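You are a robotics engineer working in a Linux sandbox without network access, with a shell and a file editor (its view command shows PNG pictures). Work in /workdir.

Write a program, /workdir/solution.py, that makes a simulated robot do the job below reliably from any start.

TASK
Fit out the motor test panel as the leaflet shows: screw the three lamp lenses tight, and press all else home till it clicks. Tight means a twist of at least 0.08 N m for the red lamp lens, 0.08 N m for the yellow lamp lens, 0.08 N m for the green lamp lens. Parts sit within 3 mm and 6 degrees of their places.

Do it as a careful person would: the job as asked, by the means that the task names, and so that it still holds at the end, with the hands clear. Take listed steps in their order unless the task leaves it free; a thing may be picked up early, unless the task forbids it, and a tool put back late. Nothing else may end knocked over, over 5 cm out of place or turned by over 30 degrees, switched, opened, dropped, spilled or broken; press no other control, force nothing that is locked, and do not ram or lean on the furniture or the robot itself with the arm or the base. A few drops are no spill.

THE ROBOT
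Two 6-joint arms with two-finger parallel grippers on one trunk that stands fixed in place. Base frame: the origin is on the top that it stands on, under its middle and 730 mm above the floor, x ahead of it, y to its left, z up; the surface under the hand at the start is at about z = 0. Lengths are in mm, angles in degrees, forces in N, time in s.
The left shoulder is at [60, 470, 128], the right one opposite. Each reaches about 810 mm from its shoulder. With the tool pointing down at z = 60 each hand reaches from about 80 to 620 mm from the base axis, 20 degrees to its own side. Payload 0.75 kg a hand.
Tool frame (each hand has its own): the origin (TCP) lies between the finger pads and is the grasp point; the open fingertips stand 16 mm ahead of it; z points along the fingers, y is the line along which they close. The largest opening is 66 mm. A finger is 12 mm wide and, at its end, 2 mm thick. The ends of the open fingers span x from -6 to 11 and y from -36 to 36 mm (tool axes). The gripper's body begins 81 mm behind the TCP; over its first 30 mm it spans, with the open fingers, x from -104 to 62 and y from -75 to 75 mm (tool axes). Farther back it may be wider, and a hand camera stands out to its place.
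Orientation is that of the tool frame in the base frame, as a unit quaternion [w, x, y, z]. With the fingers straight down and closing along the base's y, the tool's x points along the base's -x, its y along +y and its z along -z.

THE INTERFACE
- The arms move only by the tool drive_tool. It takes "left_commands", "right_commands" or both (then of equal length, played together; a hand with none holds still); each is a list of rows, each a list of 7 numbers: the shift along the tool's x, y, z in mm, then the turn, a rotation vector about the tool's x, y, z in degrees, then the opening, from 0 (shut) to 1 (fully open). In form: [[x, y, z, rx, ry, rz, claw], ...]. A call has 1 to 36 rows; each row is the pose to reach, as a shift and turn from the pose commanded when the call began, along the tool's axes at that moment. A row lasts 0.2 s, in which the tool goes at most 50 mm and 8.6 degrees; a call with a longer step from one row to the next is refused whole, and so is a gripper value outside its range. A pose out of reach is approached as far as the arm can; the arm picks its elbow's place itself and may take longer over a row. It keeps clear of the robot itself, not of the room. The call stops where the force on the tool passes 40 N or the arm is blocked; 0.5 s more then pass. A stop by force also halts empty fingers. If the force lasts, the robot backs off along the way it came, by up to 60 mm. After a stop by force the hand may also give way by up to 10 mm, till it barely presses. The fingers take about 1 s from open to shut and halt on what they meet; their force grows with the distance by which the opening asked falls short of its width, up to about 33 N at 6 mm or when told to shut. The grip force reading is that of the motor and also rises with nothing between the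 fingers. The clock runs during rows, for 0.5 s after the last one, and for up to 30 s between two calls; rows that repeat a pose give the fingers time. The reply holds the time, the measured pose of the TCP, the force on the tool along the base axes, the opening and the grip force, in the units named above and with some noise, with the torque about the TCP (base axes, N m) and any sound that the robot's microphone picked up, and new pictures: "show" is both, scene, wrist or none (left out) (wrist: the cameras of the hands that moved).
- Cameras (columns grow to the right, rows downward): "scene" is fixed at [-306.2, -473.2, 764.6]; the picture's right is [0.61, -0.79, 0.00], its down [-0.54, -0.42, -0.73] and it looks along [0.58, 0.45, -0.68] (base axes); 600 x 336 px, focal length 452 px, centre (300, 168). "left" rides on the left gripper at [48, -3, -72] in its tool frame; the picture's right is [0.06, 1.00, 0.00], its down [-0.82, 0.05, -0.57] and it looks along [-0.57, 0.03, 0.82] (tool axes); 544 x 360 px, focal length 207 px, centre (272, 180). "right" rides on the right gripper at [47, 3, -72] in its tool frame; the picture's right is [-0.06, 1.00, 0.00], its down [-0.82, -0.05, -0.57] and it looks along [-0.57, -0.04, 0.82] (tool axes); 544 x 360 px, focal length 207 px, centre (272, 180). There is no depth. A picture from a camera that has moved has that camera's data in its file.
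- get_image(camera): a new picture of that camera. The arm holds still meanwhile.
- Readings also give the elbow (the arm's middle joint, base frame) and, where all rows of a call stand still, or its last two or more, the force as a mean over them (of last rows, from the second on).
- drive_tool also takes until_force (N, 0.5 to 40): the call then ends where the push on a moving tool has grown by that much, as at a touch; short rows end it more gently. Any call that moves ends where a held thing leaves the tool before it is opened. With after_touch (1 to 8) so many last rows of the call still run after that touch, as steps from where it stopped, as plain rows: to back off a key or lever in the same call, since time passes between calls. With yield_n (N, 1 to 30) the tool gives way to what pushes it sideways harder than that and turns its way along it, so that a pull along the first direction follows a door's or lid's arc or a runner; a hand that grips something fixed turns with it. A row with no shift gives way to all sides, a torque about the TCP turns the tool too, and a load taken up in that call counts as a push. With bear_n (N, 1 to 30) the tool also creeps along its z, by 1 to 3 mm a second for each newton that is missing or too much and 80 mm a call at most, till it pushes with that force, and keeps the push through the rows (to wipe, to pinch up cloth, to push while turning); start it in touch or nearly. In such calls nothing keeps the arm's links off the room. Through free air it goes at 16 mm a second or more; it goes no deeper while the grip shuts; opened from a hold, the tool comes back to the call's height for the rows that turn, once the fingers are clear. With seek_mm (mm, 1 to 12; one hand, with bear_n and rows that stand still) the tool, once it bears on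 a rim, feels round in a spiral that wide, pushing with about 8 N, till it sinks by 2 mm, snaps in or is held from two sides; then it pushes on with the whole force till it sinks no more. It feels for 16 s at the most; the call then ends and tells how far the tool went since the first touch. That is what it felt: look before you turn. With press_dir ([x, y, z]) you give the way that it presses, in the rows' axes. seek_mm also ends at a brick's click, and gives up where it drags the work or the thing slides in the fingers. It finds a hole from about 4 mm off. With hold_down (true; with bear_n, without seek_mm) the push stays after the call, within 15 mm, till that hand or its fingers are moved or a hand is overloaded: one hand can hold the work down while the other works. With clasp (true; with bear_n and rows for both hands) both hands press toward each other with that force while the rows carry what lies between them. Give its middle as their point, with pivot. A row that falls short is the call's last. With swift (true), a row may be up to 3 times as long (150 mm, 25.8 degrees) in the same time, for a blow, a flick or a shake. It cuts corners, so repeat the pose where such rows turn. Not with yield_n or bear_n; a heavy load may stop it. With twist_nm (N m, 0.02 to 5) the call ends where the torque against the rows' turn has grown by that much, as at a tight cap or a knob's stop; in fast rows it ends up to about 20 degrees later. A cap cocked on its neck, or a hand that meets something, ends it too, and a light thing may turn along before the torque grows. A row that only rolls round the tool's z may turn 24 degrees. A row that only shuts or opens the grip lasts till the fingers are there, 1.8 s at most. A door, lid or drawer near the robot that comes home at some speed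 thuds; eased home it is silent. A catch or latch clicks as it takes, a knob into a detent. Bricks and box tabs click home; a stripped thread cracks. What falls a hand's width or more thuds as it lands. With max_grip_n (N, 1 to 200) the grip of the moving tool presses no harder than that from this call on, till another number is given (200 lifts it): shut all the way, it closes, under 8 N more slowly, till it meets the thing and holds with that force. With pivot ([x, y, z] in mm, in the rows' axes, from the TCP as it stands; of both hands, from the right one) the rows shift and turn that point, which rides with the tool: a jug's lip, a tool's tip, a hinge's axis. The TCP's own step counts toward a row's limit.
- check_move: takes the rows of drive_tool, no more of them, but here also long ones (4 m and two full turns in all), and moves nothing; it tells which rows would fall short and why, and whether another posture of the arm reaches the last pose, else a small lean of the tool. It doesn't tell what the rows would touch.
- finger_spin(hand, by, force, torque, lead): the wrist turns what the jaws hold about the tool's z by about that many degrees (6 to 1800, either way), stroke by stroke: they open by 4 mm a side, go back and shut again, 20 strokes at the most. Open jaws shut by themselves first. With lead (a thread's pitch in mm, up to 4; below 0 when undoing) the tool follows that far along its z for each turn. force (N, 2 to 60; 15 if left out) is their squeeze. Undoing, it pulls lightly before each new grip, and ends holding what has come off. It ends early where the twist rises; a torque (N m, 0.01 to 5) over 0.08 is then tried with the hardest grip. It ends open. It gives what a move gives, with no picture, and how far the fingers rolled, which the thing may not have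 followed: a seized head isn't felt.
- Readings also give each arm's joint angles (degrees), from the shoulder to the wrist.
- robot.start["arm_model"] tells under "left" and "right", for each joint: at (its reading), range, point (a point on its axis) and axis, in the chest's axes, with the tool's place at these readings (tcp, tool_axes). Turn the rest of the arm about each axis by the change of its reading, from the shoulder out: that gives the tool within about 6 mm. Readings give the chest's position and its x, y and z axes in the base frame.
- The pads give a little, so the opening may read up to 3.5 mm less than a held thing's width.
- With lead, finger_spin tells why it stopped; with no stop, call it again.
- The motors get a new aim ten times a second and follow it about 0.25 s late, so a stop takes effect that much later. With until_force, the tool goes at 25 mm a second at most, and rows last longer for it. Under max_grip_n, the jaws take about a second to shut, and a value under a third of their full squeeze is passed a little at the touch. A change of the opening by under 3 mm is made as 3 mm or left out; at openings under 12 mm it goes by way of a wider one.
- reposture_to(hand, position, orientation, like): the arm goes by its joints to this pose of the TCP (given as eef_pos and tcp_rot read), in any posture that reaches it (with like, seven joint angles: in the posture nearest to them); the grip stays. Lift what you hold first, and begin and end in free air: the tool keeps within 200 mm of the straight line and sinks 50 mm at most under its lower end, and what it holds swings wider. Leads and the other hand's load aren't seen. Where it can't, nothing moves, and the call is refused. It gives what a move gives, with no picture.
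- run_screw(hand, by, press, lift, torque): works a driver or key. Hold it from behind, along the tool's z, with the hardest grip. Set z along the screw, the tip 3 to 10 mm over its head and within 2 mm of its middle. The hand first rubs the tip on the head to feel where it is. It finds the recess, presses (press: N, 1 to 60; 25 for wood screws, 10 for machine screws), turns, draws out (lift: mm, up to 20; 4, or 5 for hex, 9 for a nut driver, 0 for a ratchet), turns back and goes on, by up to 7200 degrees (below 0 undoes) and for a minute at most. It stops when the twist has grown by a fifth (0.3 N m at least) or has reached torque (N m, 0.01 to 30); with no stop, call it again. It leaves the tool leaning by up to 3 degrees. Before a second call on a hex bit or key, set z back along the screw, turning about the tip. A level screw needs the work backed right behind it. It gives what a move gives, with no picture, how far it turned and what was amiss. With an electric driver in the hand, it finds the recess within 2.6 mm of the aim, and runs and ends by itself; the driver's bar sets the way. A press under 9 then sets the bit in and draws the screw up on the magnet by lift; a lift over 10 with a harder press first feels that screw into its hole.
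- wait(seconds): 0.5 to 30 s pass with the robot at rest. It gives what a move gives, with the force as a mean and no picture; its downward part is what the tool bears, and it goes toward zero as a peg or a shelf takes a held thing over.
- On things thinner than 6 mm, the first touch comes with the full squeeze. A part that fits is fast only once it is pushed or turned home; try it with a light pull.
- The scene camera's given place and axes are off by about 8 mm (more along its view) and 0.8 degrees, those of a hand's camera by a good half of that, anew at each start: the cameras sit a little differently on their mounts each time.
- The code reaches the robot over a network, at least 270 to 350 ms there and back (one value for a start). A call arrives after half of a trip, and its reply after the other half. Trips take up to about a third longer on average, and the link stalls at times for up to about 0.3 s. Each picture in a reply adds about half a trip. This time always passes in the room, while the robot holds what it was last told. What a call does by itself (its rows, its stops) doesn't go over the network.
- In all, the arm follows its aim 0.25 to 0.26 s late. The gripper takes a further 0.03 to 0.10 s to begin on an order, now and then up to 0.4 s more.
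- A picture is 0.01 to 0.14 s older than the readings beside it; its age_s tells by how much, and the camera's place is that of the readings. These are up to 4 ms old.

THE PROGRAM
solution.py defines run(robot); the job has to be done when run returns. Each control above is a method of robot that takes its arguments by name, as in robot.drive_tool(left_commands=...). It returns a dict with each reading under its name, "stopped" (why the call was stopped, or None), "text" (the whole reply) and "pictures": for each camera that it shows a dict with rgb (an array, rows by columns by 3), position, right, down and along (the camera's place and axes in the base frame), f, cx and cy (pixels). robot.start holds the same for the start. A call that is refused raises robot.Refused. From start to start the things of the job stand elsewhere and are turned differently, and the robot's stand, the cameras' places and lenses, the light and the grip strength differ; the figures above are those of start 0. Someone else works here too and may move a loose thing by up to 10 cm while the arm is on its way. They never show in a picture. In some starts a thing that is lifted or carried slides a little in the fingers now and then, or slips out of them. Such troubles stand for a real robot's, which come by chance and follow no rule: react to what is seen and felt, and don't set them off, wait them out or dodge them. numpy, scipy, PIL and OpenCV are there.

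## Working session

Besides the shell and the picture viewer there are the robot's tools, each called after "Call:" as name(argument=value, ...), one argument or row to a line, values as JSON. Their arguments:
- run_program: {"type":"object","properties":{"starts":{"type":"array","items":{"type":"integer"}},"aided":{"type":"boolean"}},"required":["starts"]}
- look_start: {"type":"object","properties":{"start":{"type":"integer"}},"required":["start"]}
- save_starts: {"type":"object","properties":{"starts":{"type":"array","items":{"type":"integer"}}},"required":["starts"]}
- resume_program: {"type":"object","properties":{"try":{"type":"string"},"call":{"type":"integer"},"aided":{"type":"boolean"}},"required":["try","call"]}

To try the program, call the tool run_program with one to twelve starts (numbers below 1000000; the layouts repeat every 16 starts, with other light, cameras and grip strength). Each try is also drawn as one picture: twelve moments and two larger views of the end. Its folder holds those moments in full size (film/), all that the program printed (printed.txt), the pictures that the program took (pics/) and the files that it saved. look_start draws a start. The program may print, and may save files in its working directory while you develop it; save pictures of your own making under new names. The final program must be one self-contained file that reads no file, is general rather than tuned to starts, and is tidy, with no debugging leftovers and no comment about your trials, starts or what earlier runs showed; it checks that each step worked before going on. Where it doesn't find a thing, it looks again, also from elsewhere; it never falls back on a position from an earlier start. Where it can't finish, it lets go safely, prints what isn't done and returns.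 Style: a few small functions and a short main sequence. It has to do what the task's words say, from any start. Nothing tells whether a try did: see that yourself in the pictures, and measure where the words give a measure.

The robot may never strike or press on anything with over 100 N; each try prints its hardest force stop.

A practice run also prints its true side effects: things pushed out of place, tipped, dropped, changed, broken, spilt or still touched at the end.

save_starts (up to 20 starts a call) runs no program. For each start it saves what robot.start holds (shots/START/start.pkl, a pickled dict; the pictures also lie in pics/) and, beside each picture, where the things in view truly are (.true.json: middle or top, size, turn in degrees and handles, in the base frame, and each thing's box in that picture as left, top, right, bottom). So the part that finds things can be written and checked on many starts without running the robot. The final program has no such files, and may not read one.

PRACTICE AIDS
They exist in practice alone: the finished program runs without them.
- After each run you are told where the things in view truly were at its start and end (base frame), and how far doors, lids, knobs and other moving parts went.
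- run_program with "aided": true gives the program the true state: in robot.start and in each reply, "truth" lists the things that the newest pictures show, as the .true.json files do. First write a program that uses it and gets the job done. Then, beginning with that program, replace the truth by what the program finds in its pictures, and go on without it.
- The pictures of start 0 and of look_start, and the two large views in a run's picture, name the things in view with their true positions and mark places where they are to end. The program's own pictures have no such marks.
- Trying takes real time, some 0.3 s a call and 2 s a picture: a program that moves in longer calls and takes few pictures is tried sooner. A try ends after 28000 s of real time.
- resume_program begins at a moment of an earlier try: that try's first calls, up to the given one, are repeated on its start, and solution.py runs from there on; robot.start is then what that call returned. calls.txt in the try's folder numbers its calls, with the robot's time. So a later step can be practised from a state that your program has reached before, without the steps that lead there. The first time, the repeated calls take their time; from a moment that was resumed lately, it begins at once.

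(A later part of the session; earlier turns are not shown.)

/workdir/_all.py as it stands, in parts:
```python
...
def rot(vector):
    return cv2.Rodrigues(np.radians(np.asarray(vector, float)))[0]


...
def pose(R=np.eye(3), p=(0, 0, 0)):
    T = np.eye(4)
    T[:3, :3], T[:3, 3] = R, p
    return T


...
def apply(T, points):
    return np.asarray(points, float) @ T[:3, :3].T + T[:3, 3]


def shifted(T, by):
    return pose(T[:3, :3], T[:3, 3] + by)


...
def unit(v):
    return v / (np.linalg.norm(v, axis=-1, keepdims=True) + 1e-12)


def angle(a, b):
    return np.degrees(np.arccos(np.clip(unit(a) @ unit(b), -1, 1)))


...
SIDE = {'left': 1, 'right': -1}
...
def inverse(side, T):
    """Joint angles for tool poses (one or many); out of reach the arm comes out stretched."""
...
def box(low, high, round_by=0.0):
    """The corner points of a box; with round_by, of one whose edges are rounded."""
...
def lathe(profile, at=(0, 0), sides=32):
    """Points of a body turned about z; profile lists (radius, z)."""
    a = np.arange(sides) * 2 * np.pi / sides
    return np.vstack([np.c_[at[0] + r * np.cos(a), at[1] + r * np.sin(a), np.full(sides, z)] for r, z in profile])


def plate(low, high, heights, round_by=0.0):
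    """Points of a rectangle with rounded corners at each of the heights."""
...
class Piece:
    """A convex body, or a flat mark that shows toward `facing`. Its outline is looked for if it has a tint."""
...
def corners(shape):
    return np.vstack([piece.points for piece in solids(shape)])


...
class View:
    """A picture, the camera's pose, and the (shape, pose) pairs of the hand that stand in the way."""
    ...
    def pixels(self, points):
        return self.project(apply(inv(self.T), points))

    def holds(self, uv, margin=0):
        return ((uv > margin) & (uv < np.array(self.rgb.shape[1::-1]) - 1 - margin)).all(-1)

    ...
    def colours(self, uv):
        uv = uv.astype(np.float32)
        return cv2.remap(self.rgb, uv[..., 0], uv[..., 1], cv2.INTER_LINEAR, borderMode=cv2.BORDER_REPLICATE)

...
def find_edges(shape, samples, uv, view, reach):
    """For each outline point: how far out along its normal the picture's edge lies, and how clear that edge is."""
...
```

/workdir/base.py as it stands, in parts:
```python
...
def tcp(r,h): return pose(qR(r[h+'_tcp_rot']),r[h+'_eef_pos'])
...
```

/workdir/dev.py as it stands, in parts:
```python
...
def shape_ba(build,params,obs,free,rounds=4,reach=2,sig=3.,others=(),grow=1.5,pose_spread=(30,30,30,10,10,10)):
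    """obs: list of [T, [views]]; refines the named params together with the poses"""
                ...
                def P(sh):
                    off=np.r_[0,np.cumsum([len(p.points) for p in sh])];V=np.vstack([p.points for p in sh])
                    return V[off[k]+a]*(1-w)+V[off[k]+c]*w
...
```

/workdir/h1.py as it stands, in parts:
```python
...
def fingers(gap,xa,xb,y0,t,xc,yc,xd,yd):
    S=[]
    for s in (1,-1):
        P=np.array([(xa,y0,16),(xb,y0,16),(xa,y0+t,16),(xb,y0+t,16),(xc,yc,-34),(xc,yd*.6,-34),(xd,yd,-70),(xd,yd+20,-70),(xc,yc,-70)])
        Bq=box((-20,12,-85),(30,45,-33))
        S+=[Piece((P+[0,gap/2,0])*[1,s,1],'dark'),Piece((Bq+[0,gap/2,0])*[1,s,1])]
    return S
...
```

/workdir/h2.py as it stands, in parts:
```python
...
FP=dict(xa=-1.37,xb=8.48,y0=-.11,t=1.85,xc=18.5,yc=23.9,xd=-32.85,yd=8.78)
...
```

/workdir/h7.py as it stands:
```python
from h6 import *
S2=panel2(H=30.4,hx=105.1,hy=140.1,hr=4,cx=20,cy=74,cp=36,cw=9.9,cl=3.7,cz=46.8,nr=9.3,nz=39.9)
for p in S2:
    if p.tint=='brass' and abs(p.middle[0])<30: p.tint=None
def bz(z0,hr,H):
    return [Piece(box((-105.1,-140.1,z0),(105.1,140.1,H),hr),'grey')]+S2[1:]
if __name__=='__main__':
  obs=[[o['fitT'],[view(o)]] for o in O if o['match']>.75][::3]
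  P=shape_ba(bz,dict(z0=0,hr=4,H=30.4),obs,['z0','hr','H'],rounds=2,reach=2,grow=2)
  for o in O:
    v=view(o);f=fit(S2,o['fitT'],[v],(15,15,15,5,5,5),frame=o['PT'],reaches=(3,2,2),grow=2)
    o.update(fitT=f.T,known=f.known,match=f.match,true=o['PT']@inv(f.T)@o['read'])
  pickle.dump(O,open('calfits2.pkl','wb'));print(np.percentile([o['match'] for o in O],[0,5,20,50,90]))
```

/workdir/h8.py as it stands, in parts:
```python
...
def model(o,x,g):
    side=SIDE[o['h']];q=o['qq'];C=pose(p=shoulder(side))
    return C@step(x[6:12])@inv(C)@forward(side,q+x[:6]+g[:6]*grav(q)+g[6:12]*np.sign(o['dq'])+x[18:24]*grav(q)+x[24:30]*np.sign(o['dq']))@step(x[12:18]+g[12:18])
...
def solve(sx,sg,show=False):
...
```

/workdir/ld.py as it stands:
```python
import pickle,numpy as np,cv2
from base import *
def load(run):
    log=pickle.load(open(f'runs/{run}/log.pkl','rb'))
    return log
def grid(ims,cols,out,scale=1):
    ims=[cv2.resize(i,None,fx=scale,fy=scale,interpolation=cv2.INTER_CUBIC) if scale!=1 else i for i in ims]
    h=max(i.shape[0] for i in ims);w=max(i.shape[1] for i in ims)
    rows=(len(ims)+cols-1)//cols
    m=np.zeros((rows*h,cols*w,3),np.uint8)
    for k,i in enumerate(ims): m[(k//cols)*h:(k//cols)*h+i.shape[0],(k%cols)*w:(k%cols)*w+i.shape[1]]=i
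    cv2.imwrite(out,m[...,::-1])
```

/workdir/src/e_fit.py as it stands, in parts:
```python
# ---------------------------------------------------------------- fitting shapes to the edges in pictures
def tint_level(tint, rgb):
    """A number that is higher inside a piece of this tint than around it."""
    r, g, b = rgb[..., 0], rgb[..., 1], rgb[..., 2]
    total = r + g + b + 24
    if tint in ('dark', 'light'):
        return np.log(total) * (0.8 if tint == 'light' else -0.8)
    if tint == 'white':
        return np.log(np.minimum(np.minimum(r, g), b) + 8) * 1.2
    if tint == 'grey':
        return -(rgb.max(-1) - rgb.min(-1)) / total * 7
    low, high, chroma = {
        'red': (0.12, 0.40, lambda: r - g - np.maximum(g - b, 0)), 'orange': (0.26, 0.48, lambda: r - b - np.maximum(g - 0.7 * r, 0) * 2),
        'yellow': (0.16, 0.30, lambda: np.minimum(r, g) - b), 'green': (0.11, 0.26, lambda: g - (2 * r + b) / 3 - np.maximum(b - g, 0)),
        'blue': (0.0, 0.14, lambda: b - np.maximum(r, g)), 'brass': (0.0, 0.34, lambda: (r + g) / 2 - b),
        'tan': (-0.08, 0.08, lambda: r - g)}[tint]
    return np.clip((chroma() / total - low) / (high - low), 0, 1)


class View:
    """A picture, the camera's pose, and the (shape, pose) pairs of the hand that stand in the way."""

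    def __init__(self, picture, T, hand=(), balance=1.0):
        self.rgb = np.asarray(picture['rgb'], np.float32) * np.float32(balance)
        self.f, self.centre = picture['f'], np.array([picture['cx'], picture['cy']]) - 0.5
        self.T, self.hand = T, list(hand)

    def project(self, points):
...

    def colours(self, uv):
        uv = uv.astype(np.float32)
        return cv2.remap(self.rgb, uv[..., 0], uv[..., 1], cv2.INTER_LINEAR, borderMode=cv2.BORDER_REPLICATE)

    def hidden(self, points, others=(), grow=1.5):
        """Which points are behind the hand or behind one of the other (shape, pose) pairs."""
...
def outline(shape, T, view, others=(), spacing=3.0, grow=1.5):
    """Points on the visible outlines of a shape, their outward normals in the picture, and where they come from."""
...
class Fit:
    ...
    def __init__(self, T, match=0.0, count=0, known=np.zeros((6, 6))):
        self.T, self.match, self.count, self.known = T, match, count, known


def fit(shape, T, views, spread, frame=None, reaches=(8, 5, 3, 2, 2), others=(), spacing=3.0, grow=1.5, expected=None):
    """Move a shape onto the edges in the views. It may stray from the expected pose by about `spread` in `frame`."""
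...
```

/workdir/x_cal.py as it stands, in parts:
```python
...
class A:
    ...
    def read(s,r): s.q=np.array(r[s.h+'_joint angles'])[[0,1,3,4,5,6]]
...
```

View /workdir/v/a.png

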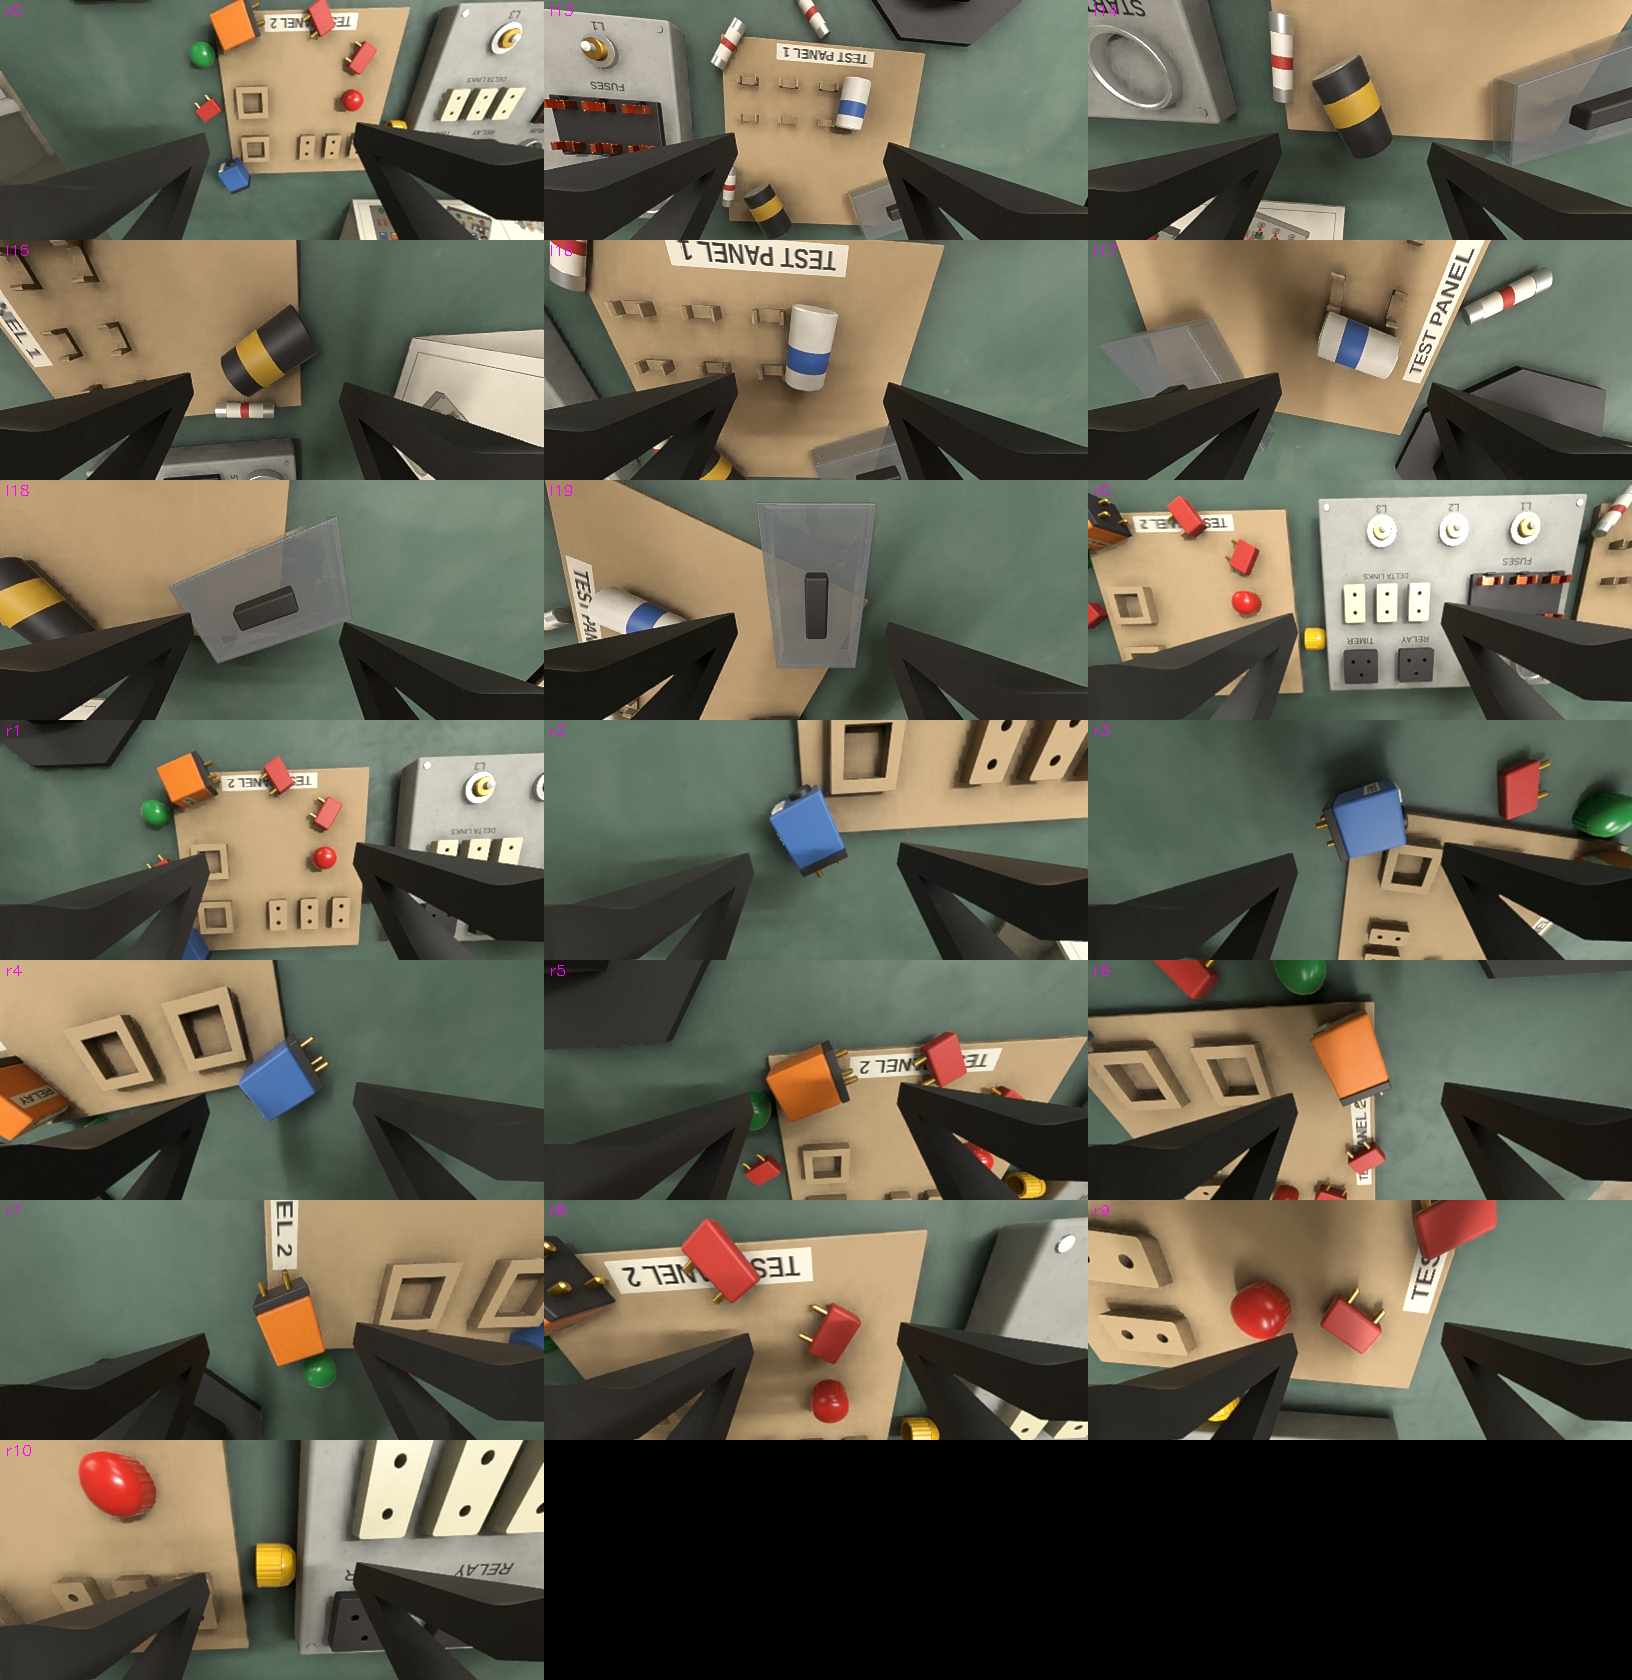

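```bash
cd /workdir; cat > t1.py <<'E'
from h8 import *
import h8
off=[.5,.4,.4,2.3,1.5,2.5];base=[4.3,2.1,2.5,.3,.45,.3]
X_,g=solve(off+base+z6*3,z6*2+[0,0,0,0,0,1])
from h1 import fingers
mounts=pickle.load(open('mounts.pkl','rb'));D={}
for s in [16]+list(range(1,12)):
    L=load('005_start%d'%s);truth={};V=[]
    for r in L:
        for t in r['truth']: truth[t['name'],tuple(np.round(np.array(t['centre'])/6))]=t
        h=r['h']
        if not r['pictures']: continue
        q=inverse(SIDE[h],B.tcp(r,h));T=model(dict(h=h,qq=q,dq=0*q),X_[s,h],g)
        V.append(dict(h=h,tag=r['tag'],picture=r['pictures'][h],tool=T,mount=mounts[s,h],gap=r[h+'_finger_gap'],q=q))
    pickle.dump(dict(views=V,truth=list(truth.values())),open('cache/s%d.pkl'%s,'wb'))
    print(s,len(V),len(truth))
E
mkdir -p cache; python3 t1.py | tail -12
cat > t2.py <<'E'
from dev import *
ims=[]
for s,name in [(4,'yellow lamp lens'),(6,'green lamp lens'),(8,'red lamp lens'),(11,'red lamp lens'),(11,'green lamp lens'),(5,'yellow lamp lens'),(7,'blue timer'),(5,'orange relay'),(4,'orange relay'),(8,'blue timer')]:
    D=pickle.load(open('cache/s%d.pkl'%s,'rb'));c=np.array([t['centre'] for t in D['truth'] if t['name']==name][0],float);R=[]
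    for d in D['views']:
        v=View(d['picture'],d['tool']@d['mount']);uv,z=v.pixels(c[None])
        if v.holds(uv,12)[0] and (uv[0,1]<140 or abs(uv[0,0]-272)<55) and z[0]>0: R.append((z[0],uv[0],v))
    R.sort(key=lambda r:r[0])
    for z,uv,v in (R+R+R+R)[:4]:
        w=int(v.f*42/z);ims.append(cv2.resize(cv2.getRectSubPix(v.rgb,(2*w,2*w),tuple(map(float,uv))),(200,200),interpolation=cv2.INTER_CUBIC).clip(0,255).astype(np.uint8))
grid(ims,8,'v/a.png')
E
python3 t2.py
```

```text
16 36 18
1 36 18
2 35 18
3 36 18
4 36 18
5 36 18
6 36 18
7 36 18
8 36 18
9 36 18
10 26 18
11 27 18
```

View /workdir/v/a.png

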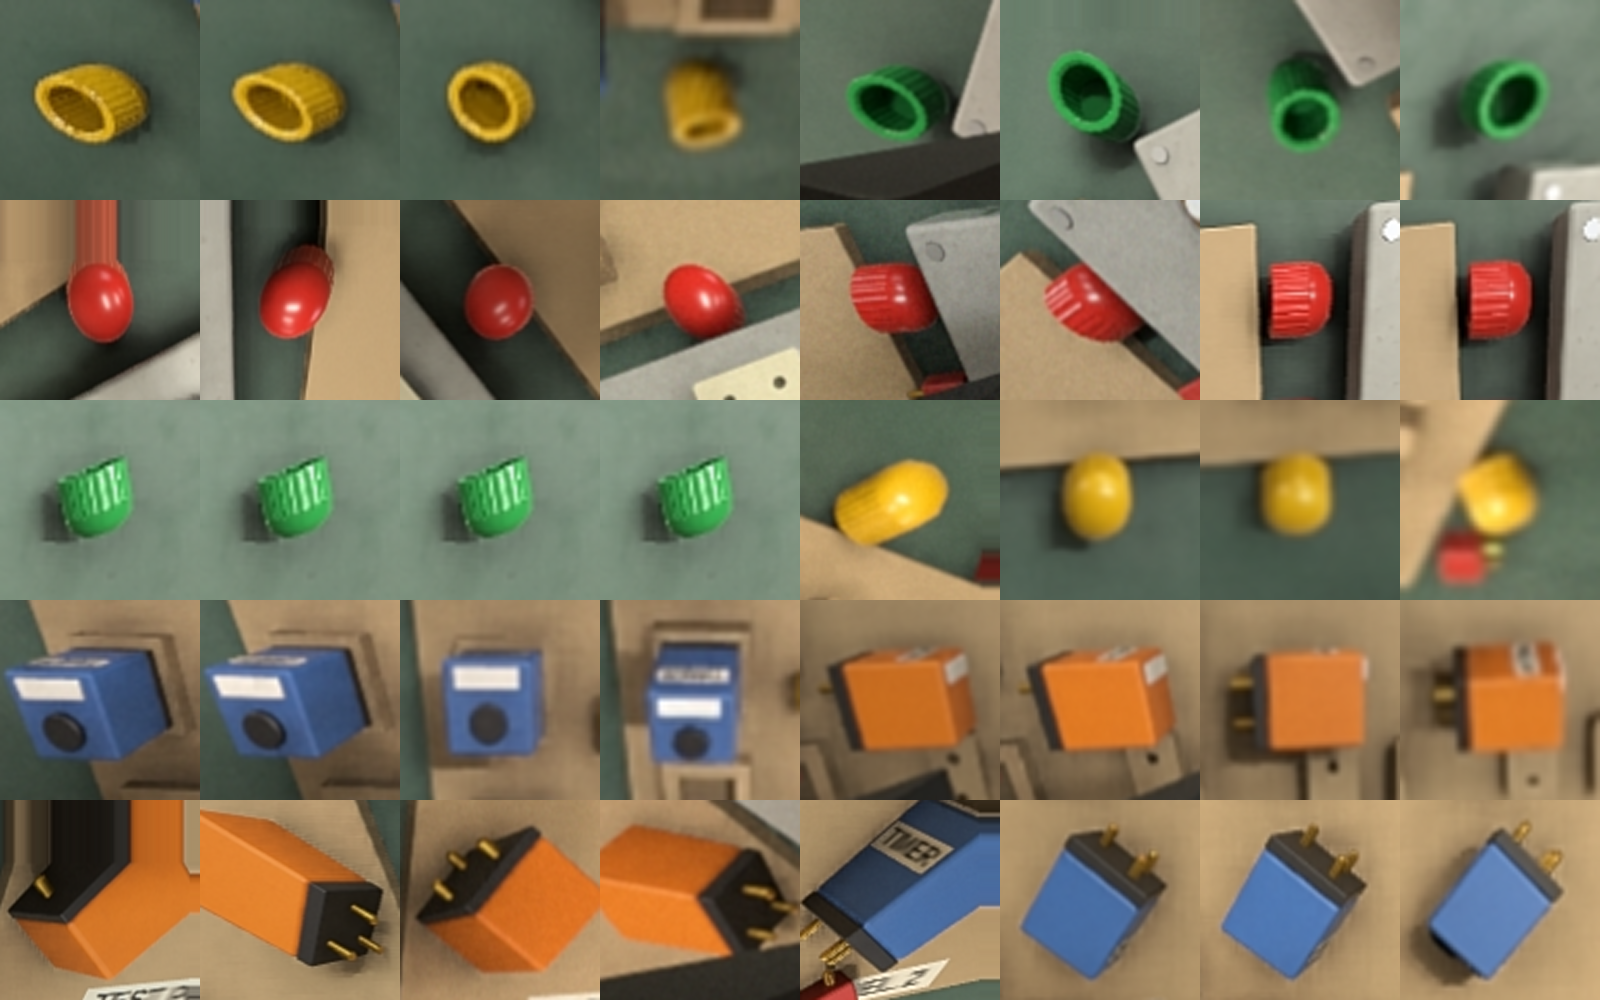

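```bash
cd /workdir; cat > m1.py <<'E'
from dev import *
def capacitor(r,h,a,b,body,band,t):
    return [Piece(lathe([(r-.5,0),(r,.7),(r,h-.7),(r-.5,h)]),body),Piece(lathe([(r+.15,a),(r+.15,b)]),band)]+([Piece(lathe([(t,h+.2)]),'light',Z)] if body=='dark' else [])
def black(r=18,h=60,a=29,b=47,t=17): return capacitor(r,h,a,b,'dark','yellow',t)
def white(r=15,h=52,a=25,b=41): return capacitor(r,h,a,b,'white','blue',0)
def fuse(r=6.7,l=15.5,b=4,c=7,e=25.5):
    return [Piece(lathe([(r,-l),(r,l)],sides=16),'white'),Piece(lathe([(r+.15,-b),(r+.15,b)],sides=16),'red'),Piece(lathe([(c,-e),(c,e)],sides=16),'pale')]
def cover(w=32.5,l=54.5,h=31,a=6,b=21,t=43,rr=1.5):
    return [Piece(box((-w,-l,0),(w,l,h)),'cool'),Piece(box((-a,-b,h-2),(a,b,t),rr),'dark')]
def link(l=16,w=6.5,h=20,rr=1.5,p=9.5,pr=2,pl=9):
    return [Piece(box((-l,-w,0),(l,w,h),rr),'red')]+[Piece(lathe([(pr,0),(pr,1-pl),(pr/2,-pl)],(s*p,0),8),'brass') for s in (-1,1)]
def plug_in(tint,w=16.5,h=45,rr=1.5,bw=17,bh=6,pl=9,pr=2,ta=-13,tb=-6,tw=11,la=26,lb=37,lw=13,kx=5,kr=7.5,kh=48):
    S=[Piece(box((-w,-w,bh-1),(w,w,h),rr),tint),Piece(box((-bw,-bw,0),(bw,bw,bh),.8),'dark')]
    S+=[Piece(lathe([(pr,0),(pr,1-pl),(pr/2,-pl)],c,8),'brass') for c in ((9,0),(-7,9),(-7,-9))]
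    S+=[Piece(plate((ta,-tw),(tb,tw),[h+.3],.1),'white',Z),Piece(box((-w-.2,-lw,la),(-w-.1,lw,lb)),'plain',-X)]
    if tint=='blue': S+=[Piece(lathe([(kr,h),(kr,kh)],(kx,0),16),'dark')]
    return S
def relay(**k): return plug_in('orange',**k)
def timer(**k): return plug_in('blue',**k)
def lens(tint,r=13.3,s=13,r1=12.4,r2=10.8,r3=7.5,h=25,ri=10):
    return [Piece(lathe([(r,0),(r,s),(r1,17),(r2,20),(r3,23),(3.5,h-.4),(1,h)],sides=24),tint),Piece(lathe([(ri,-.1)],sides=24),'dark',-Z)]
LIE=rot(90*Y)
KINDS={'black capacitor':(black,[LIE],360),'white capacitor':(white,[LIE],360),'cartridge fuse':(fuse,[LIE],180),'fuse cover':(cover,[np.eye(3)],180),
 'link plug':(link,[rot(90*X),np.eye(3),LIE],360),'orange relay':(relay,[LIE@rot(k*90*Z) for k in range(4)]+[np.eye(3)],360),'blue timer':(timer,[LIE@rot(k*90*Z) for k in range(4)]+[np.eye(3)],360)}
for c in ('red','yellow','green'): KINDS[c+' lamp lens']=((lambda c=c,**k:lens(c,**k)),[np.eye(3),LIE,rot(180*X)],360)
E
cat > t2.py <<'E'
from dev import *
from h7 import S2
# colour statistics at the true centres
rows={}
for s in [16]+list(range(1,12)):
    D=pickle.load(open('cache/s%d.pkl'%s,'rb'));P=np.array([t['centre'] for t in D['truth'] if t['name']=='test panel'][0],float);P[2]=0
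    for h in SIDE:
        def col(p,rad=2):
            C=[]
            for d in D['views']:
                if d['h']!=h: continue
                v=View(d['picture'],d['tool']@d['mount']);uv,z=v.pixels(np.array(p,float)[None])
                if v.holds(uv,5)[0] and (uv[0,1]<135 or abs(uv[0,0]-272)<50) and z[0]>0 and unit(v.T[:3,3]-p)[2]>.75: C.append(v.colours(uv[None])[0,0])
            return np.median(C,0) if C else np.full(3,np.nan)
        g=np.nanmean([col(P+d) for d in [(-40,-30,30),(35,-15,30),(-72,37,30),(-72,-37,30),(40,5,30)]],0)
        rows.setdefault('panel',[]).append(g);b=g.mean()/g
        rows.setdefault('table',[]).append(col(P+[-150,SIDE[h]*60,0])*b)
        rows.setdefault('board',[]).append(col(P+[-10,SIDE[h]*300,9])*b)
        for t in D['truth']:
            if t['name'] in('test panel','test panel leaflet') or 'board' in t['name'] or (t['centre'][1]>P[1])!=(h=='left'): continue
            rows.setdefault(t['name'],[]).append(col(np.array(t['centre'])+[0,0,4])*b)
for k,v in rows.items():
    v=np.array(v);v=v[~np.isnan(v[:,0])];n=v/v.sum(1,keepdims=True)
    print(k,len(v),np.percentile(v.sum(1),[0,50,100]).round(),np.percentile(n,[10,50,90],axis=0).T.round(2).tolist())
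print(np.round(np.array(rows['panel'])).astype(int).tolist())
E
python3 t2.py
```

```text
panel 24 [398. 508. 588.] [[0.34, 0.35, 0.36], [0.34, 0.34, 0.34], [0.3, 0.31, 0.32]]
table 24 [319. 375. 430.] [[0.3, 0.3, 0.31], [0.35, 0.36, 0.36], [0.34, 0.34, 0.34]]
board 24 [300. 444. 535.] [[0.39, 0.39, 0.4], [0.34, 0.34, 0.34], [0.27, 0.27, 0.27]]
cartridge fuse 36 [271. 364. 453.] [[0.49, 0.52, 0.55], [0.23, 0.24, 0.26], [0.21, 0.23, 0.25]]
fuse cover 12 [125. 201. 255.] [[0.33, 0.34, 0.34], [0.33, 0.33, 0.33], [0.33, 0.33, 0.34]]
black capacitor 11 [326. 469. 585.] [[0.4, 0.44, 0.45], [0.36, 0.37, 0.37], [0.18, 0.2, 0.23]]
white capacitor 12 [338. 601. 764.] [[0.21, 0.3, 0.33], [0.3, 0.32, 0.33], [0.34, 0.38, 0.49]]
link plug 36 [252. 327. 490.] [[0.54, 0.6, 0.62], [0.2, 0.21, 0.23], [0.18, 0.19, 0.22]]
orange relay 12 [340. 391. 483.] [[0.54, 0.57, 0.58], [0.32, 0.32, 0.32], [0.11, 0.11, 0.14]]
blue timer 12 [277. 393. 434.] [[0.19, 0.2, 0.22], [0.3, 0.31, 0.31], [0.48, 0.49, 0.51]]
red lamp lens 12 [296. 313. 347.] [[0.61, 0.64, 0.66], [0.18, 0.19, 0.2], [0.16, 0.17, 0.19]]
yellow lamp lens 11 [161. 452. 565.] [[0.45, 0.49, 0.51], [0.39, 0.4, 0.41], [0.08, 0.11, 0.15]]
green lamp lens 12 [ 93. 303. 500.] [[0.19, 0.2, 0.26], [0.43, 0.52, 0.54], [0.27, 0.28, 0.31]]
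[[178, 172, 159], [187, 178, 165], [143, 135, 120], [214, 189, 160], [170, 162, 146], [200, 194, 183], [154, 150, 135], [204, 200, 183], [161, 152, 138], [190, 188, 173], [180, 173, 155], [175, 173, 162], [156, 146, 131], [194, 189, 174], [169, 159, 141], [187, 180, 169], [162, 158, 143], [192, 186, 170], [160, 144, 124], [187, 179, 164], [158, 157, 145], [157, 157, 149], [142, 139, 129], [186, 183, 170]]
```

```bash
cd /workdir; sed -i "s/'pale'/'grey'/; s/'cool'/'grey'/; s/'plain'/'grey'/" m1.py; python3 - <<'E'
s=open('src/e_fit.py').read()
a=s.index('def tint_level');b=s.index('class View')
s=s[:a]+'''TINTS = {
    'red': (0.04, 0.30, lambda r, g, b: r - g - np.maximum(g - b, 0)),
    'orange': (0.07, 0.18, lambda r, g, b: np.minimum(r - g, g - b)),
    'yellow': (0.06, 0.18, lambda r, g, b: np.minimum(r, g) - b - 0.6 * np.maximum(r - g, 0)),
    'green': (0.04, 0.18, lambda r, g, b: g - np.maximum(r, b)),
    'blue': (0.0, 0.12, lambda r, g, b: b - np.maximum(r, g)),
    'brass': (0.06, 0.26, lambda r, g, b: (r + g) / 2 - b),
    'tan': (-0.02, 0.10, lambda r, g, b: r - b)}


def tint_level(tint, rgb):
    """A number that is higher inside a piece of this tint than around it."""
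    r, g, b = rgb[..., 0], rgb[..., 1], rgb[..., 2]
    total = r + g + b + 24
    if tint in TINTS:
        low, high, chroma = TINTS[tint]
        return np.clip((chroma(r, g, b) / total - low) / (high - low), 0, 1)
    if tint in ('dark', 'light'):
        return np.log(total / 300) * (0.8 if tint == 'light' else -0.8)
    least = np.minimum(np.minimum(r, g), b)
    colour = (np.maximum(np.maximum(r, g), b) - least) / total
    return 1 - 7 * colour if tint == 'grey' else np.log((least + 8) / 100) - 3 * colour


'''+s[b:]
s=s.replace('''        self.T, self.hand = T, list(hand)
''','''        self.T, self.hand, self.levels = T, list(hand), {}
''')
s=s.replace('''    def colours(self, uv):
        uv = uv.astype(np.float32)
        return cv2.remap(self.rgb, uv[..., 0], uv[..., 1], cv2.INTER_LINEAR, borderMode=cv2.BORDER_REPLICATE)
''','''    def colours(self, uv, tint=None):
        """The colours at a table of pixels, or the smoothed level of one tint."""
        if tint and tint not in self.levels:
            self.levels[tint] = cv2.GaussianBlur(tint_level(tint, self.rgb), (0, 0), 1.0)
        uv = uv.astype(np.float32)
        return cv2.remap(self.levels[tint] if tint else self.rgb, uv[..., 0], uv[..., 1], cv2.INTER_LINEAR, borderMode=cv2.BORDER_REPLICATE)
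''')
s=s.replace('''        self.T, self.match, self.count, self.known = T, match, count, known
''','''        self.T, self.match, self.count, self.known = T, match, count, known
        self.score = (match - 0.4) * count
''')
s+='''def slide(shape, T, views, reach, others=(), spacing=3.0, steps=6):
    """The level shift of a shape that puts most of its outline on edges: the score and the shifted pose."""
    shifts = np.linspace(-reach, reach, 2 * steps + 1)
    shifts = np.array(list(itertools.product(shifts, shifts, [0])))
    score = np.zeros(len(shifts))
    for view in views:
        samples = outline(shape, T, view, others, spacing)
        world = apply(T, samples[:, :3])
        uv = view.pixels(world)[0]
        uv = uv[:, None] + shifts[:, :2] @ np.stack([view.pixels(world + way)[0] - uv for way in (X, Y)], 1)
        tints = np.array([piece.tint or '' for piece in shape])[samples[:, 5].astype(int)]
        for tint in set(tints):
            at, out = uv[tints == tint], 2 * samples[tints == tint, None, 3:5]
            score += (np.clip((view.colours(at - out, tint) - view.colours(at + out, tint)) / 0.3, -1, 1) - 0.25).sum(0)
    return score.max(), shifted(T, shifts[score.argmax()])


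'''
open('src/e_fit.py','w').write(s)
E
cat > m2.py <<'E'
from m1 import *
from h7 import S2
from h1 import fingers
from h2 import FP
def scene(s):
    D=pickle.load(open('cache/s%d.pkl'%s,'rb'));P=np.array([t['centre'] for t in D['truth'] if t['name']=='test panel'][0],float);P[2]=0
    V=[]
    for h in SIDE:
        W=[View(d['picture'],d['tool']@d['mount'],[(fingers(d['gap'],**FP),d['tool'])]) for d in D['views'] if d['h']==h];C=[]
        for v,d in zip(W,[d for d in D['views'] if d['h']==h]):
            v.tag,v.h=d['tag'],h
            p=P+np.array([(-40,-30,30),(35,-15,30),(-72,37,30),(-72,-37,30),(40,5,30)]);uv,z=v.pixels(p);ok=v.holds(uv,3)&~v.hidden(p)
            if ok.any(): C+=list(v.colours(uv[ok][None])[0])
        g=np.median(C,0)
        for v in W: v.rgb*=np.float32(170/g)
        V+=W
    return V,pose(p=P),D['truth']
def seeing(V,c,others,n=5,r=20):
    R=[]
    pts=c+np.array([(0,0,5),(r,0,5),(-r,0,5),(0,r,5),(0,-r,5)])
    for v in V:
        uv,z=v.pixels(pts);ok=v.holds(uv,4)&(z>20)&~v.hidden(pts,others)
        if ok.sum()>=4: R.append((np.linalg.norm(v.T[:3,3]-c)*(1.4-.08*ok.sum())/max(unit(v.T[:3,3]-c)[2],.2),v))
    return [v for _,v in sorted(R,key=lambda r:r[0])[:n]]
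def search(shape,rests,span,c,views,others):
    mid=(corners(shape).min(0)+corners(shape).max(0))/2;G=[]
    for R in rests:
        for yaw in np.arange(0,span,20) if not(len(shape)==2 and shape[1].facing is not None and abs(R[2,2])>.9) else [0]:
            Rr=rot(yaw*Z)@R;G.append(slide(shape,pose(Rr,c-Rr@mid),views[:2],4,others,steps=2))
    G.sort(key=lambda g:-g[0])
    F=[fit(shape,T,views,(5,5,4,12,12,15),frame=pose(p=c),reaches=(5,4,3,2,2),others=others,spacing=2.5) for _,T in G[:8]]
    return sorted(F,key=lambda f:-f.score),mid
if __name__=='__main__':
  OUT=[]
  for s in [16]+list(range(1,12)):
    V,PT,truth=scene(s);others=[(S2[:1],PT)];t0=time.time()
    for t in truth:
        if t['name'] not in KINDS: continue
        bld,rests,span=KINDS[t['name']];c=np.array(t['centre'],float);views=seeing(V,c,others)
        if not views: print(s,t['name'],'unseen');continue
        F,mid=search(bld(),rests,span,c,views,others);f=F[0]
        OUT.append(dict(s=s,name=t['name'],T=f.T,match=f.match,truth=t,n=len(views),err=apply(f.T,mid)-c))
    print(s,round(time.time()-t0))
  pickle.dump(OUT,open('partfits.pkl','wb'))
  for k in KINDS:
    G=[o for o in OUT if o['name']==k];print(k,np.array([o['match'] for o in G]),'\n   err',np.median([o['err'] for o in G],0),np.array([np.linalg.norm(o['err']) for o in G]).round(1),'\n   tilt',[(int(angle(o['T'][:3,2],Z)),int(o['truth']['tilt'])) for o in G] if 'fuse' not in k else '')
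E
time python3 m2.py
```

```text
16 6
1 6
2 7
3 7
4 8
5 7
6 6
7 7
8 7
9 7
10 7
11 7
black capacitor [0.49 0.67 0.57 0.65 0.51 0.51 0.58 0.56 0.57 0.63 0.6  0.69] 
   err [ 0.39  0.2  -2.91] [4.2 5.1 5.1 2.4 3.  3.6 2.6 3.2 3.8 3.1 3.1 3.1] 
   tilt [(88, 90), (87, 90), (83, 90), (86, 90), (88, 90), (93, 90), (87, 91), (90, 90), (84, 89), (90, 90), (86, 90), (85, 90)]
white capacitor [0.78 0.7  0.78 0.73 0.66 0.65 0.66 0.72 0.74 0.75 0.64 0.68] 
   err [ 0.08  0.77 -2.47] [3.4 3.4 3.4 2.  3.2 2.6 1.8 2.8 3.5 3.9 3.6 1.9] 
   tilt [(88, 90), (88, 90), (99, 101), (90, 90), (77, 79), (89, 90), (91, 91), (88, 90), (88, 90), (90, 90), (91, 90), (92, 90)]
cartridge fuse [0.7  0.58 0.62 0.7  0.43 0.49 0.61 0.64 0.57 0.58 0.66 0.52 0.54 0.55 0.53 0.7  0.56 0.71 0.57 0.56 0.54 0.72 0.57 0.57 0.71 0.54 0.65 0.62 0.63 0.48 0.61 0.55 0.58 0.54 0.58 0.69] 
   err [ 0.16  0.38 -3.02] [2.7 3.2 3.4 3.7 5.1 2.1 1.7 3.3 3.1 2.7 1.  3.  4.3 2.6 4.9 2.  4.5 3.  3.3 2.2 1.7 2.6 4.1 3.9 2.8 4.  4.  4.7 1.7 3.2 2.6 3.8 3.3 2.2 1.9 3.2] 
   tilt 
fuse cover [0.54 0.51 0.62 0.67 0.68 0.68 0.64 0.69 0.59 0.59 0.65 0.67] 
   err [ 0.85  0.87 -4.22] [3.3 8.2 5.3 3.5 3.3 3.8 4.1 4.8 4.1 5.8 5.9 4.4] 
   tilt 
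link plug [0.74 0.81 0.81 0.76 0.66 0.85 0.8  0.86 0.85 0.8  0.68 0.8  0.77 0.79 0.83 0.87 0.84 0.76 0.82 0.76 0.77 0.64 0.58 0.79 0.66 0.62 0.7  0.83 0.8  0.76 0.84 0.79 0.68 0.77 0.69 0.7 ] 
   err [ 0.14 -0.82 -2.74] [4.7 3.7 3.1 2.1 3.3 3.  3.3 3.3 3.  3.1 2.7 3.3 2.2 3.7 2.8 2.  2.9 2.2 1.6 2.7 2.6 3.6 0.9 2.4 4.2 3.3 3.8 3.3 5.4 2.8 2.7 4.5 3.7 2.5 2.2 1.8] 
   tilt [(94, 90), (90, 90), (88, 90), (91, 90), (96, 101), (1, 0), (88, 90), (91, 90), (86, 90), (92, 90), (90, 90), (86, 90), (92, 90), (87, 90), (90, 90), (4, 0), (87, 90), (87, 90), (91, 90), (87, 90), (89, 90), (98, 101), (91, 90), (90, 90), (92, 90), (94, 90), (87, 90), (91, 90), (84, 92), (96, 95), (87, 90), (91, 90), (89, 90), (91, 90), (100, 100), (100, 101)]
orange relay [0.72 0.73 0.7  0.57 0.8  0.71 0.66 0.79 0.7  0.68 0.64 0.79] 
   err [-0.17 -1.02 -2.17] [2.2 1.9 2.8 2.8 2.4 3.7 2.3 2.3 2.9 2.9 5.6 2.6] 
   tilt [(88, 90), (89, 90), (87, 90), (97, 107), (90, 90), (92, 90), (90, 90), (90, 90), (89, 90), (90, 90), (89, 90), (89, 90)]
blue timer [0.69 0.74 0.75 0.72 0.7  0.66 0.69 0.79 0.65 0.69 0.76 0.84] 
   err [ 0.33 -1.03 -2.36] [1.8 3.2 2.5 2.4 2.4 2.9 1.7 3.4 2.8 1.9 2.8 3.3] 
   tilt [(89, 90), (91, 90), (88, 90), (89, 90), (87, 90), (101, 102), (89, 90), (1, 0), (90, 90), (88, 90), (89, 90), (90, 90)]
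red lamp lens [0.58 0.72 0.88 0.88 0.76 0.9  0.74 0.69 0.69 0.74 0.8  0.85] 
   err [ 0.07 -0.08 -1.58] [8.1 4.  1.6 1.7 6.8 2.  1.9 1.4 1.9 4.5 1.1 1.8] 
   tilt [(86, 0), (94, 0), (2, 0), (2, 0), (83, 0), (4, 0), (81, 0), (1, 0), (11, 25), (86, 0), (22, 22), (88, 90)]
yellow lamp lens [0.86 0.62 0.73 0.69 0.85 0.72 0.83 0.77 0.68 0.72 0.86 0.73] 
   err [-0.87  0.39 -4.26] [1.6 7.8 6.5 7.  3.5 5.5 5.5 7.9 5.  1.8 2.  5.4] 
   tilt [(86, 90), (95, 0), (86, 0), (86, 0), (171, 173), (83, 25), (94, 0), (89, 0), (94, 0), (25, 25), (91, 90), (84, 0)]
green lamp lens [0.79 0.81 0.56 0.64 0.93 0.81 0.81 0.6  0.75 0.78 0.58 0.93] 
   err [ 0.13  0.03 -2.35] [1.8 5.4 1.7 2.6 2.4 5.5 2.6 3.3 2.2 5.7 5.4 2.9] 
   tilt [(3, 0), (90, 0), (95, 0), (90, 0), (88, 90), (83, 0), (173, 173), (91, 0), (1, 0), (80, 0), (79, 90), (88, 90)]
real	1m23.960s
user	1m23.617s
sys	0m0.423s
```

```bash
cd /workdir
python3 - <<'E'
import pickle,glob
for f in glob.glob('cache/s*.pkl'):
    D=pickle.load(open(f,'rb'))
    for v in D['views']: v['tool'][2,3]+=2.8
    pickle.dump(D,open(f,'wb'))
s=open('m2.py').read()
s=s.replace("P[2]=0\n    V=[]","P[2]=2.8\n    V=[]")
s=s.replace('''    G.sort(key=lambda g:-g[0])
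''','''        G=G[:n0]+sorted(G[n0:],key=lambda g:-g[0])[:3]
''').replace("    for R in rests:\n","    for R in rests:\n        n0=len(G)\n").replace("in G[:8]]","in G]")
open('m2.py','w').write(s)
E
cat > m3.py <<'E'
from m2 import *
import inspect,sys
OBS={}
for s in [16]+list(range(1,12)):
    V,PT,truth=scene(s);others=[(S2[:1],PT)]
    for t in truth:
        if t['name'] not in KINDS: continue
        bld,rests,span=KINDS[t['name']];c=np.array(t['centre'],float);views=seeing(V,c,others,n=6)
        if 'lens' in t['name']: rests=[rests[0 if t['tilt']<40 else 1 if t['tilt']<130 else 2]]
        F,mid=search(bld(),rests,span,c,views,others)
        for v in views: v.hand=v.hand+others;v.levels={}
        OBS.setdefault(t['name'],[]).append([F[0].T,views,c,F[0].match,s,t])
for k in OBS:
    for o in OBS[k]: o[1]=[dict(rgb=v.rgb.astype(np.float16),T=v.T,hand=v.hand[:2]) for v in o[1]]
    pickle.dump(OBS[k],open('cache/obs_%s.pkl'%k.replace(' ','_'),'wb'))
E
time python3 m3.py; ls -la cache | head -30
```

```text
total 1309768
drwxr-xr-x  2 agent agent      4096 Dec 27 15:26 .
drwxr-xr-x 10 agent agent      4096 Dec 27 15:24 ..
-rw-r--r--  1 agent agent  83649069 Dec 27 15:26 obs_black_capacitor.pkl
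-rw-r--r--  1 agent agent  70691064 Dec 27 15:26 obs_blue_timer.pkl
-rw-r--r--  1 agent agent 243644030 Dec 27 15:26 obs_cartridge_fuse.pkl
-rw-r--r--  1 agent agent  81293019 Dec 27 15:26 obs_fuse_cover.pkl
-rw-r--r--  1 agent agent  71869146 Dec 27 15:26 obs_green_lamp_lens.pkl
-rw-r--r--  1 agent agent 234217047 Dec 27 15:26 obs_link_plug.pkl
-rw-r--r--  1 agent agent  74225100 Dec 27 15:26 obs_orange_relay.pkl
-rw-r--r--  1 agent agent  78937065 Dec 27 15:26 obs_red_lamp_lens.pkl
-rw-r--r--  1 agent agent  80115084 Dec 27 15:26 obs_white_capacitor.pkl
-rw-r--r--  1 agent agent  80115096 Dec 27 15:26 obs_yellow_lamp_lens.pkl
-rw-r--r--  1 agent agent  21176881 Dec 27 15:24 s1.pkl
-rw-r--r--  1 agent agent  15295303 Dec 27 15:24 s10.pkl
-rw-r--r--  1 agent agent  15883441 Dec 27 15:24 s11.pkl
-rw-r--r--  1 agent agent  21176900 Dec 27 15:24 s16.pkl
-rw-r--r--  1 agent agent  20588740 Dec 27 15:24 s2.pkl
-rw-r--r--  1 agent agent  21176900 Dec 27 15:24 s3.pkl
-rw-r--r--  1 agent agent  21176900 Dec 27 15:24 s4.pkl
-rw-r--r--  1 agent agent  21176900 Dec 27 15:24 s5.pkl
-rw-r--r--  1 agent agent  21176881 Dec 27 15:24 s6.pkl
-rw-r--r--  1 agent agent  21176900 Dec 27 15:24 s7.pkl
-rw-r--r--  1 agent agent  21176881 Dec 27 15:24 s8.pkl
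-rw-r--r--  1 agent agent  21176881 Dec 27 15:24 s9.pkl
real	1m28.166s
user	1m24.185s
sys	0m4.076s
```

```bash
cd /workdir; df -h . | tail -1; cat > m4.py <<'E'
from m2 import *
import sys,inspect
def getobs(k,n=14):
    O=pickle.load(open('cache/obs_%s.pkl'%k.replace(' ','_'),'rb'));O.sort(key=lambda o:-o[3]/np.linalg.norm(o[1][0]['T'][:3,3]-o[2]));O=O[:n]
    for o in O: o[1]=[View(dict(rgb=v['rgb'],f=206.6,cx=272,cy=180),v['T'],v['hand']) for v in o[1]]
    return O
def crop(v,items,c,w=45,size=200):
    uv,z=v.pixels(c[None]);r=v.f*w/z[0];sc=size/(2*r)
    M=np.array([[sc,0,size/2-sc*uv[0,0]],[0,sc,size/2-sc*uv[0,1]]]);im=cv2.warpAffine(v.rgb,M,(size,size),flags=cv2.INTER_CUBIC).clip(0,255).astype(np.uint8)
    for shape,T in items:
        s=outline(shape,T,v,spacing=1.5)
        if not len(s): continue
        u,_=v.pixels(apply(T,s[:,:3]));g,su=find_edges(shape,s,u,v,2)
        for p,a,b in zip(u@M[:,:2].T+M[:,2],g,su): cv2.circle(im,tuple(np.round(p).astype(int)),1,(0,255,255) if abs(a)<.8 and b>.3 else (255,0,255),-1)
    return im
def defaults(f): return {k:p.default for k,p in inspect.signature(f).parameters.items() if p.default is not inspect._empty}
JOBS={'black capacitor':(black,defaults(black)),'white capacitor':(white,defaults(white)),'cartridge fuse':(fuse,defaults(fuse)),'fuse cover':(cover,defaults(cover)),'link plug':(link,defaults(link)),
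'orange relay':(relay,{k:v for k,v in defaults(plug_in).items() if k[0]!='k'}),'blue timer':(timer,defaults(plug_in))}
for c in ('red','yellow','green'): JOBS[c+' lamp lens']=(KINDS[c+' lamp lens'][0],defaults(lens))
if __name__=='__main__':
  ims=[]
  for k,(b,P) in JOBS.items():
    O=getobs(k);print('==',k)
    P=shape_ba(b,P,O,list(P),rounds=4,reach=3 if 'lens' not in k else 2,pose_spread=(5,5,5,10,10,10));S=b(**P);mid=(corners(S).min(0)+corners(S).max(0))/2
    print('  size',np.ptp(corners(S),axis=0),'err',np.median([apply(o[0],mid)-o[2] for o in O],0))
    for o in O[:4]: ims+=[crop(v,[(S,o[0])],o[2],{'fuse cover':75}.get(k,25 if 'lens' in k or 'link' in k else 42)) for v in (o[1]+o[1])[:2]]
  grid(ims[:40],8,'v/a.png');grid(ims[40:],8,'v/b.png')
E
time python3 m4.py
```

```text
/dev/vda        252G  3.2G   78G   4% /
== black capacitor
r=17.65(0.02), h=59.41(0.05), a=26.57(0.06), b=45.06(0.06), t=16.09(0.09)
match [0.72 0.67 0.57 0.74 0.7  0.66 0.55 0.75 0.63 0.66 0.62 0.66]
  size [35.6  35.6  59.41] err [ 0.12 -0.03  0.07]
== white capacitor
r=15.07(0.02), h=51.63(0.07), a=23.63(0.08), b=38.14(0.08)
match [0.82 0.77 0.81 0.8  0.74 0.79 0.67 0.74 0.65 0.68 0.75 0.68]
  size [30.43 30.43 51.63] err [0.04 0.7  0.38]
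== cartridge fuse
r=6.56(0.02), l=15.95(0.05), b=3.47(0.04), c=6.56(0.02), e=25.24(0.04)
match [0.74 0.76 0.7  0.68 0.64 0.71 0.73 0.67 0.69 0.72 0.64 0.6  0.62 0.6 ]
  size [13.41 13.41 50.48] err [0.32 0.42 0.09]
== fuse cover
w=32.12(0.04), l=53.97(0.05), h=27.54(0.14), a=6.94(0.05), b=19.97(0.08), t=43.36(0.13), rr=2.98(0.20)
match [0.77 0.83 0.74 0.8  0.8  0.75 0.79 0.69 0.75 0.75 0.67 0.56]
  size [ 64.25 107.93  43.36] err [0.63 0.57 0.54]
== link plug
l=15.55(0.04), w=6.49(0.08), h=19.14(0.07), rr=1.18(0.13), p=9.52(0.04), pr=1.96(0.03), pl=9.20(0.08)
match [0.88 0.84 0.77 0.79 0.8  0.81 0.8  0.77 0.83 0.72 0.78 0.73 0.76 0.82]
  size [31.09 12.98 28.34] err [-0.02 -0.67  0.21]
== orange relay
w=16.98(0.04), h=43.86(0.06), rr=1.81(0.14), bw=16.79(0.04), bh=6.26(0.08), pl=8.82(0.10), pr=1.97(0.03), ta=-14.87(0.22), tb=-6.98(0.22), tw=12.95(0.36), la=25.35(0.09), lb=34.85(0.09), lw=14.04(0.15)
match [0.85 0.76 0.86 0.84 0.71 0.71 0.69 0.74 0.76 0.76 0.71 0.65]
  size [33.97 33.97 52.68] err [-0.13 -0.99  0.56]
== blue timer
w=16.86(0.04), h=44.02(0.06), rr=1.85(0.15), bw=16.81(0.04), bh=5.96(0.13), pl=8.63(0.11), pr=1.87(0.05), ta=-14.81(0.14), tb=-6.94(0.13), tw=12.51(0.16), la=25.16(0.09), lb=34.60(0.09), lw=14.28(0.12), kx=5.07(0.11), kr=7.23(0.07), kh=47.84(0.10)
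match [0.8  0.81 0.81 0.72 0.85 0.77 0.7  0.73 0.73 0.77 0.68 0.75]
  size [33.72 33.72 56.47] err [ 0.17 -0.99  0.75]
== red lamp lens
r=13.25(0.03), s=16.11(0.45), r1=13.06(0.06), r2=11.72(0.08), r3=8.55(0.20), h=25.01(0.29), ri=10.81(0.49)
match [0.89 0.9  0.89 0.78 0.76 0.86 0.83 0.96 0.95 0.88 0.91 0.84]
  size [26.5  26.5  25.01] err [ 0.08 -0.32  0.55]
== yellow lamp lens
r=13.45(0.04), s=13.22(1.01), r1=13.02(0.06), r2=11.71(0.10), r3=8.08(0.22), h=24.96(0.32), ri=9.56(0.14)
match [0.9  0.89 0.9  0.9  0.85 0.77 0.9  0.79 0.91 0.88 0.79 0.87]
  size [26.89 26.89 24.96] err [-0.19 -0.5   1.13]
== green lamp lens
r=13.28(0.04), s=14.28(0.68), r1=12.75(0.08), r2=11.44(0.11), r3=7.88(0.35), h=24.24(0.83), ri=9.58(0.08)
match [0.84 0.78 0.93 0.92 0.92 0.88 0.63 0.81 0.79 0.84 0.66 0.5 ]
  size [26.55 26.55 24.24] err [ 0.44 -0.96  0.67]
real	0m25.291s
user	0m24.692s
sys	0m0.703s
```

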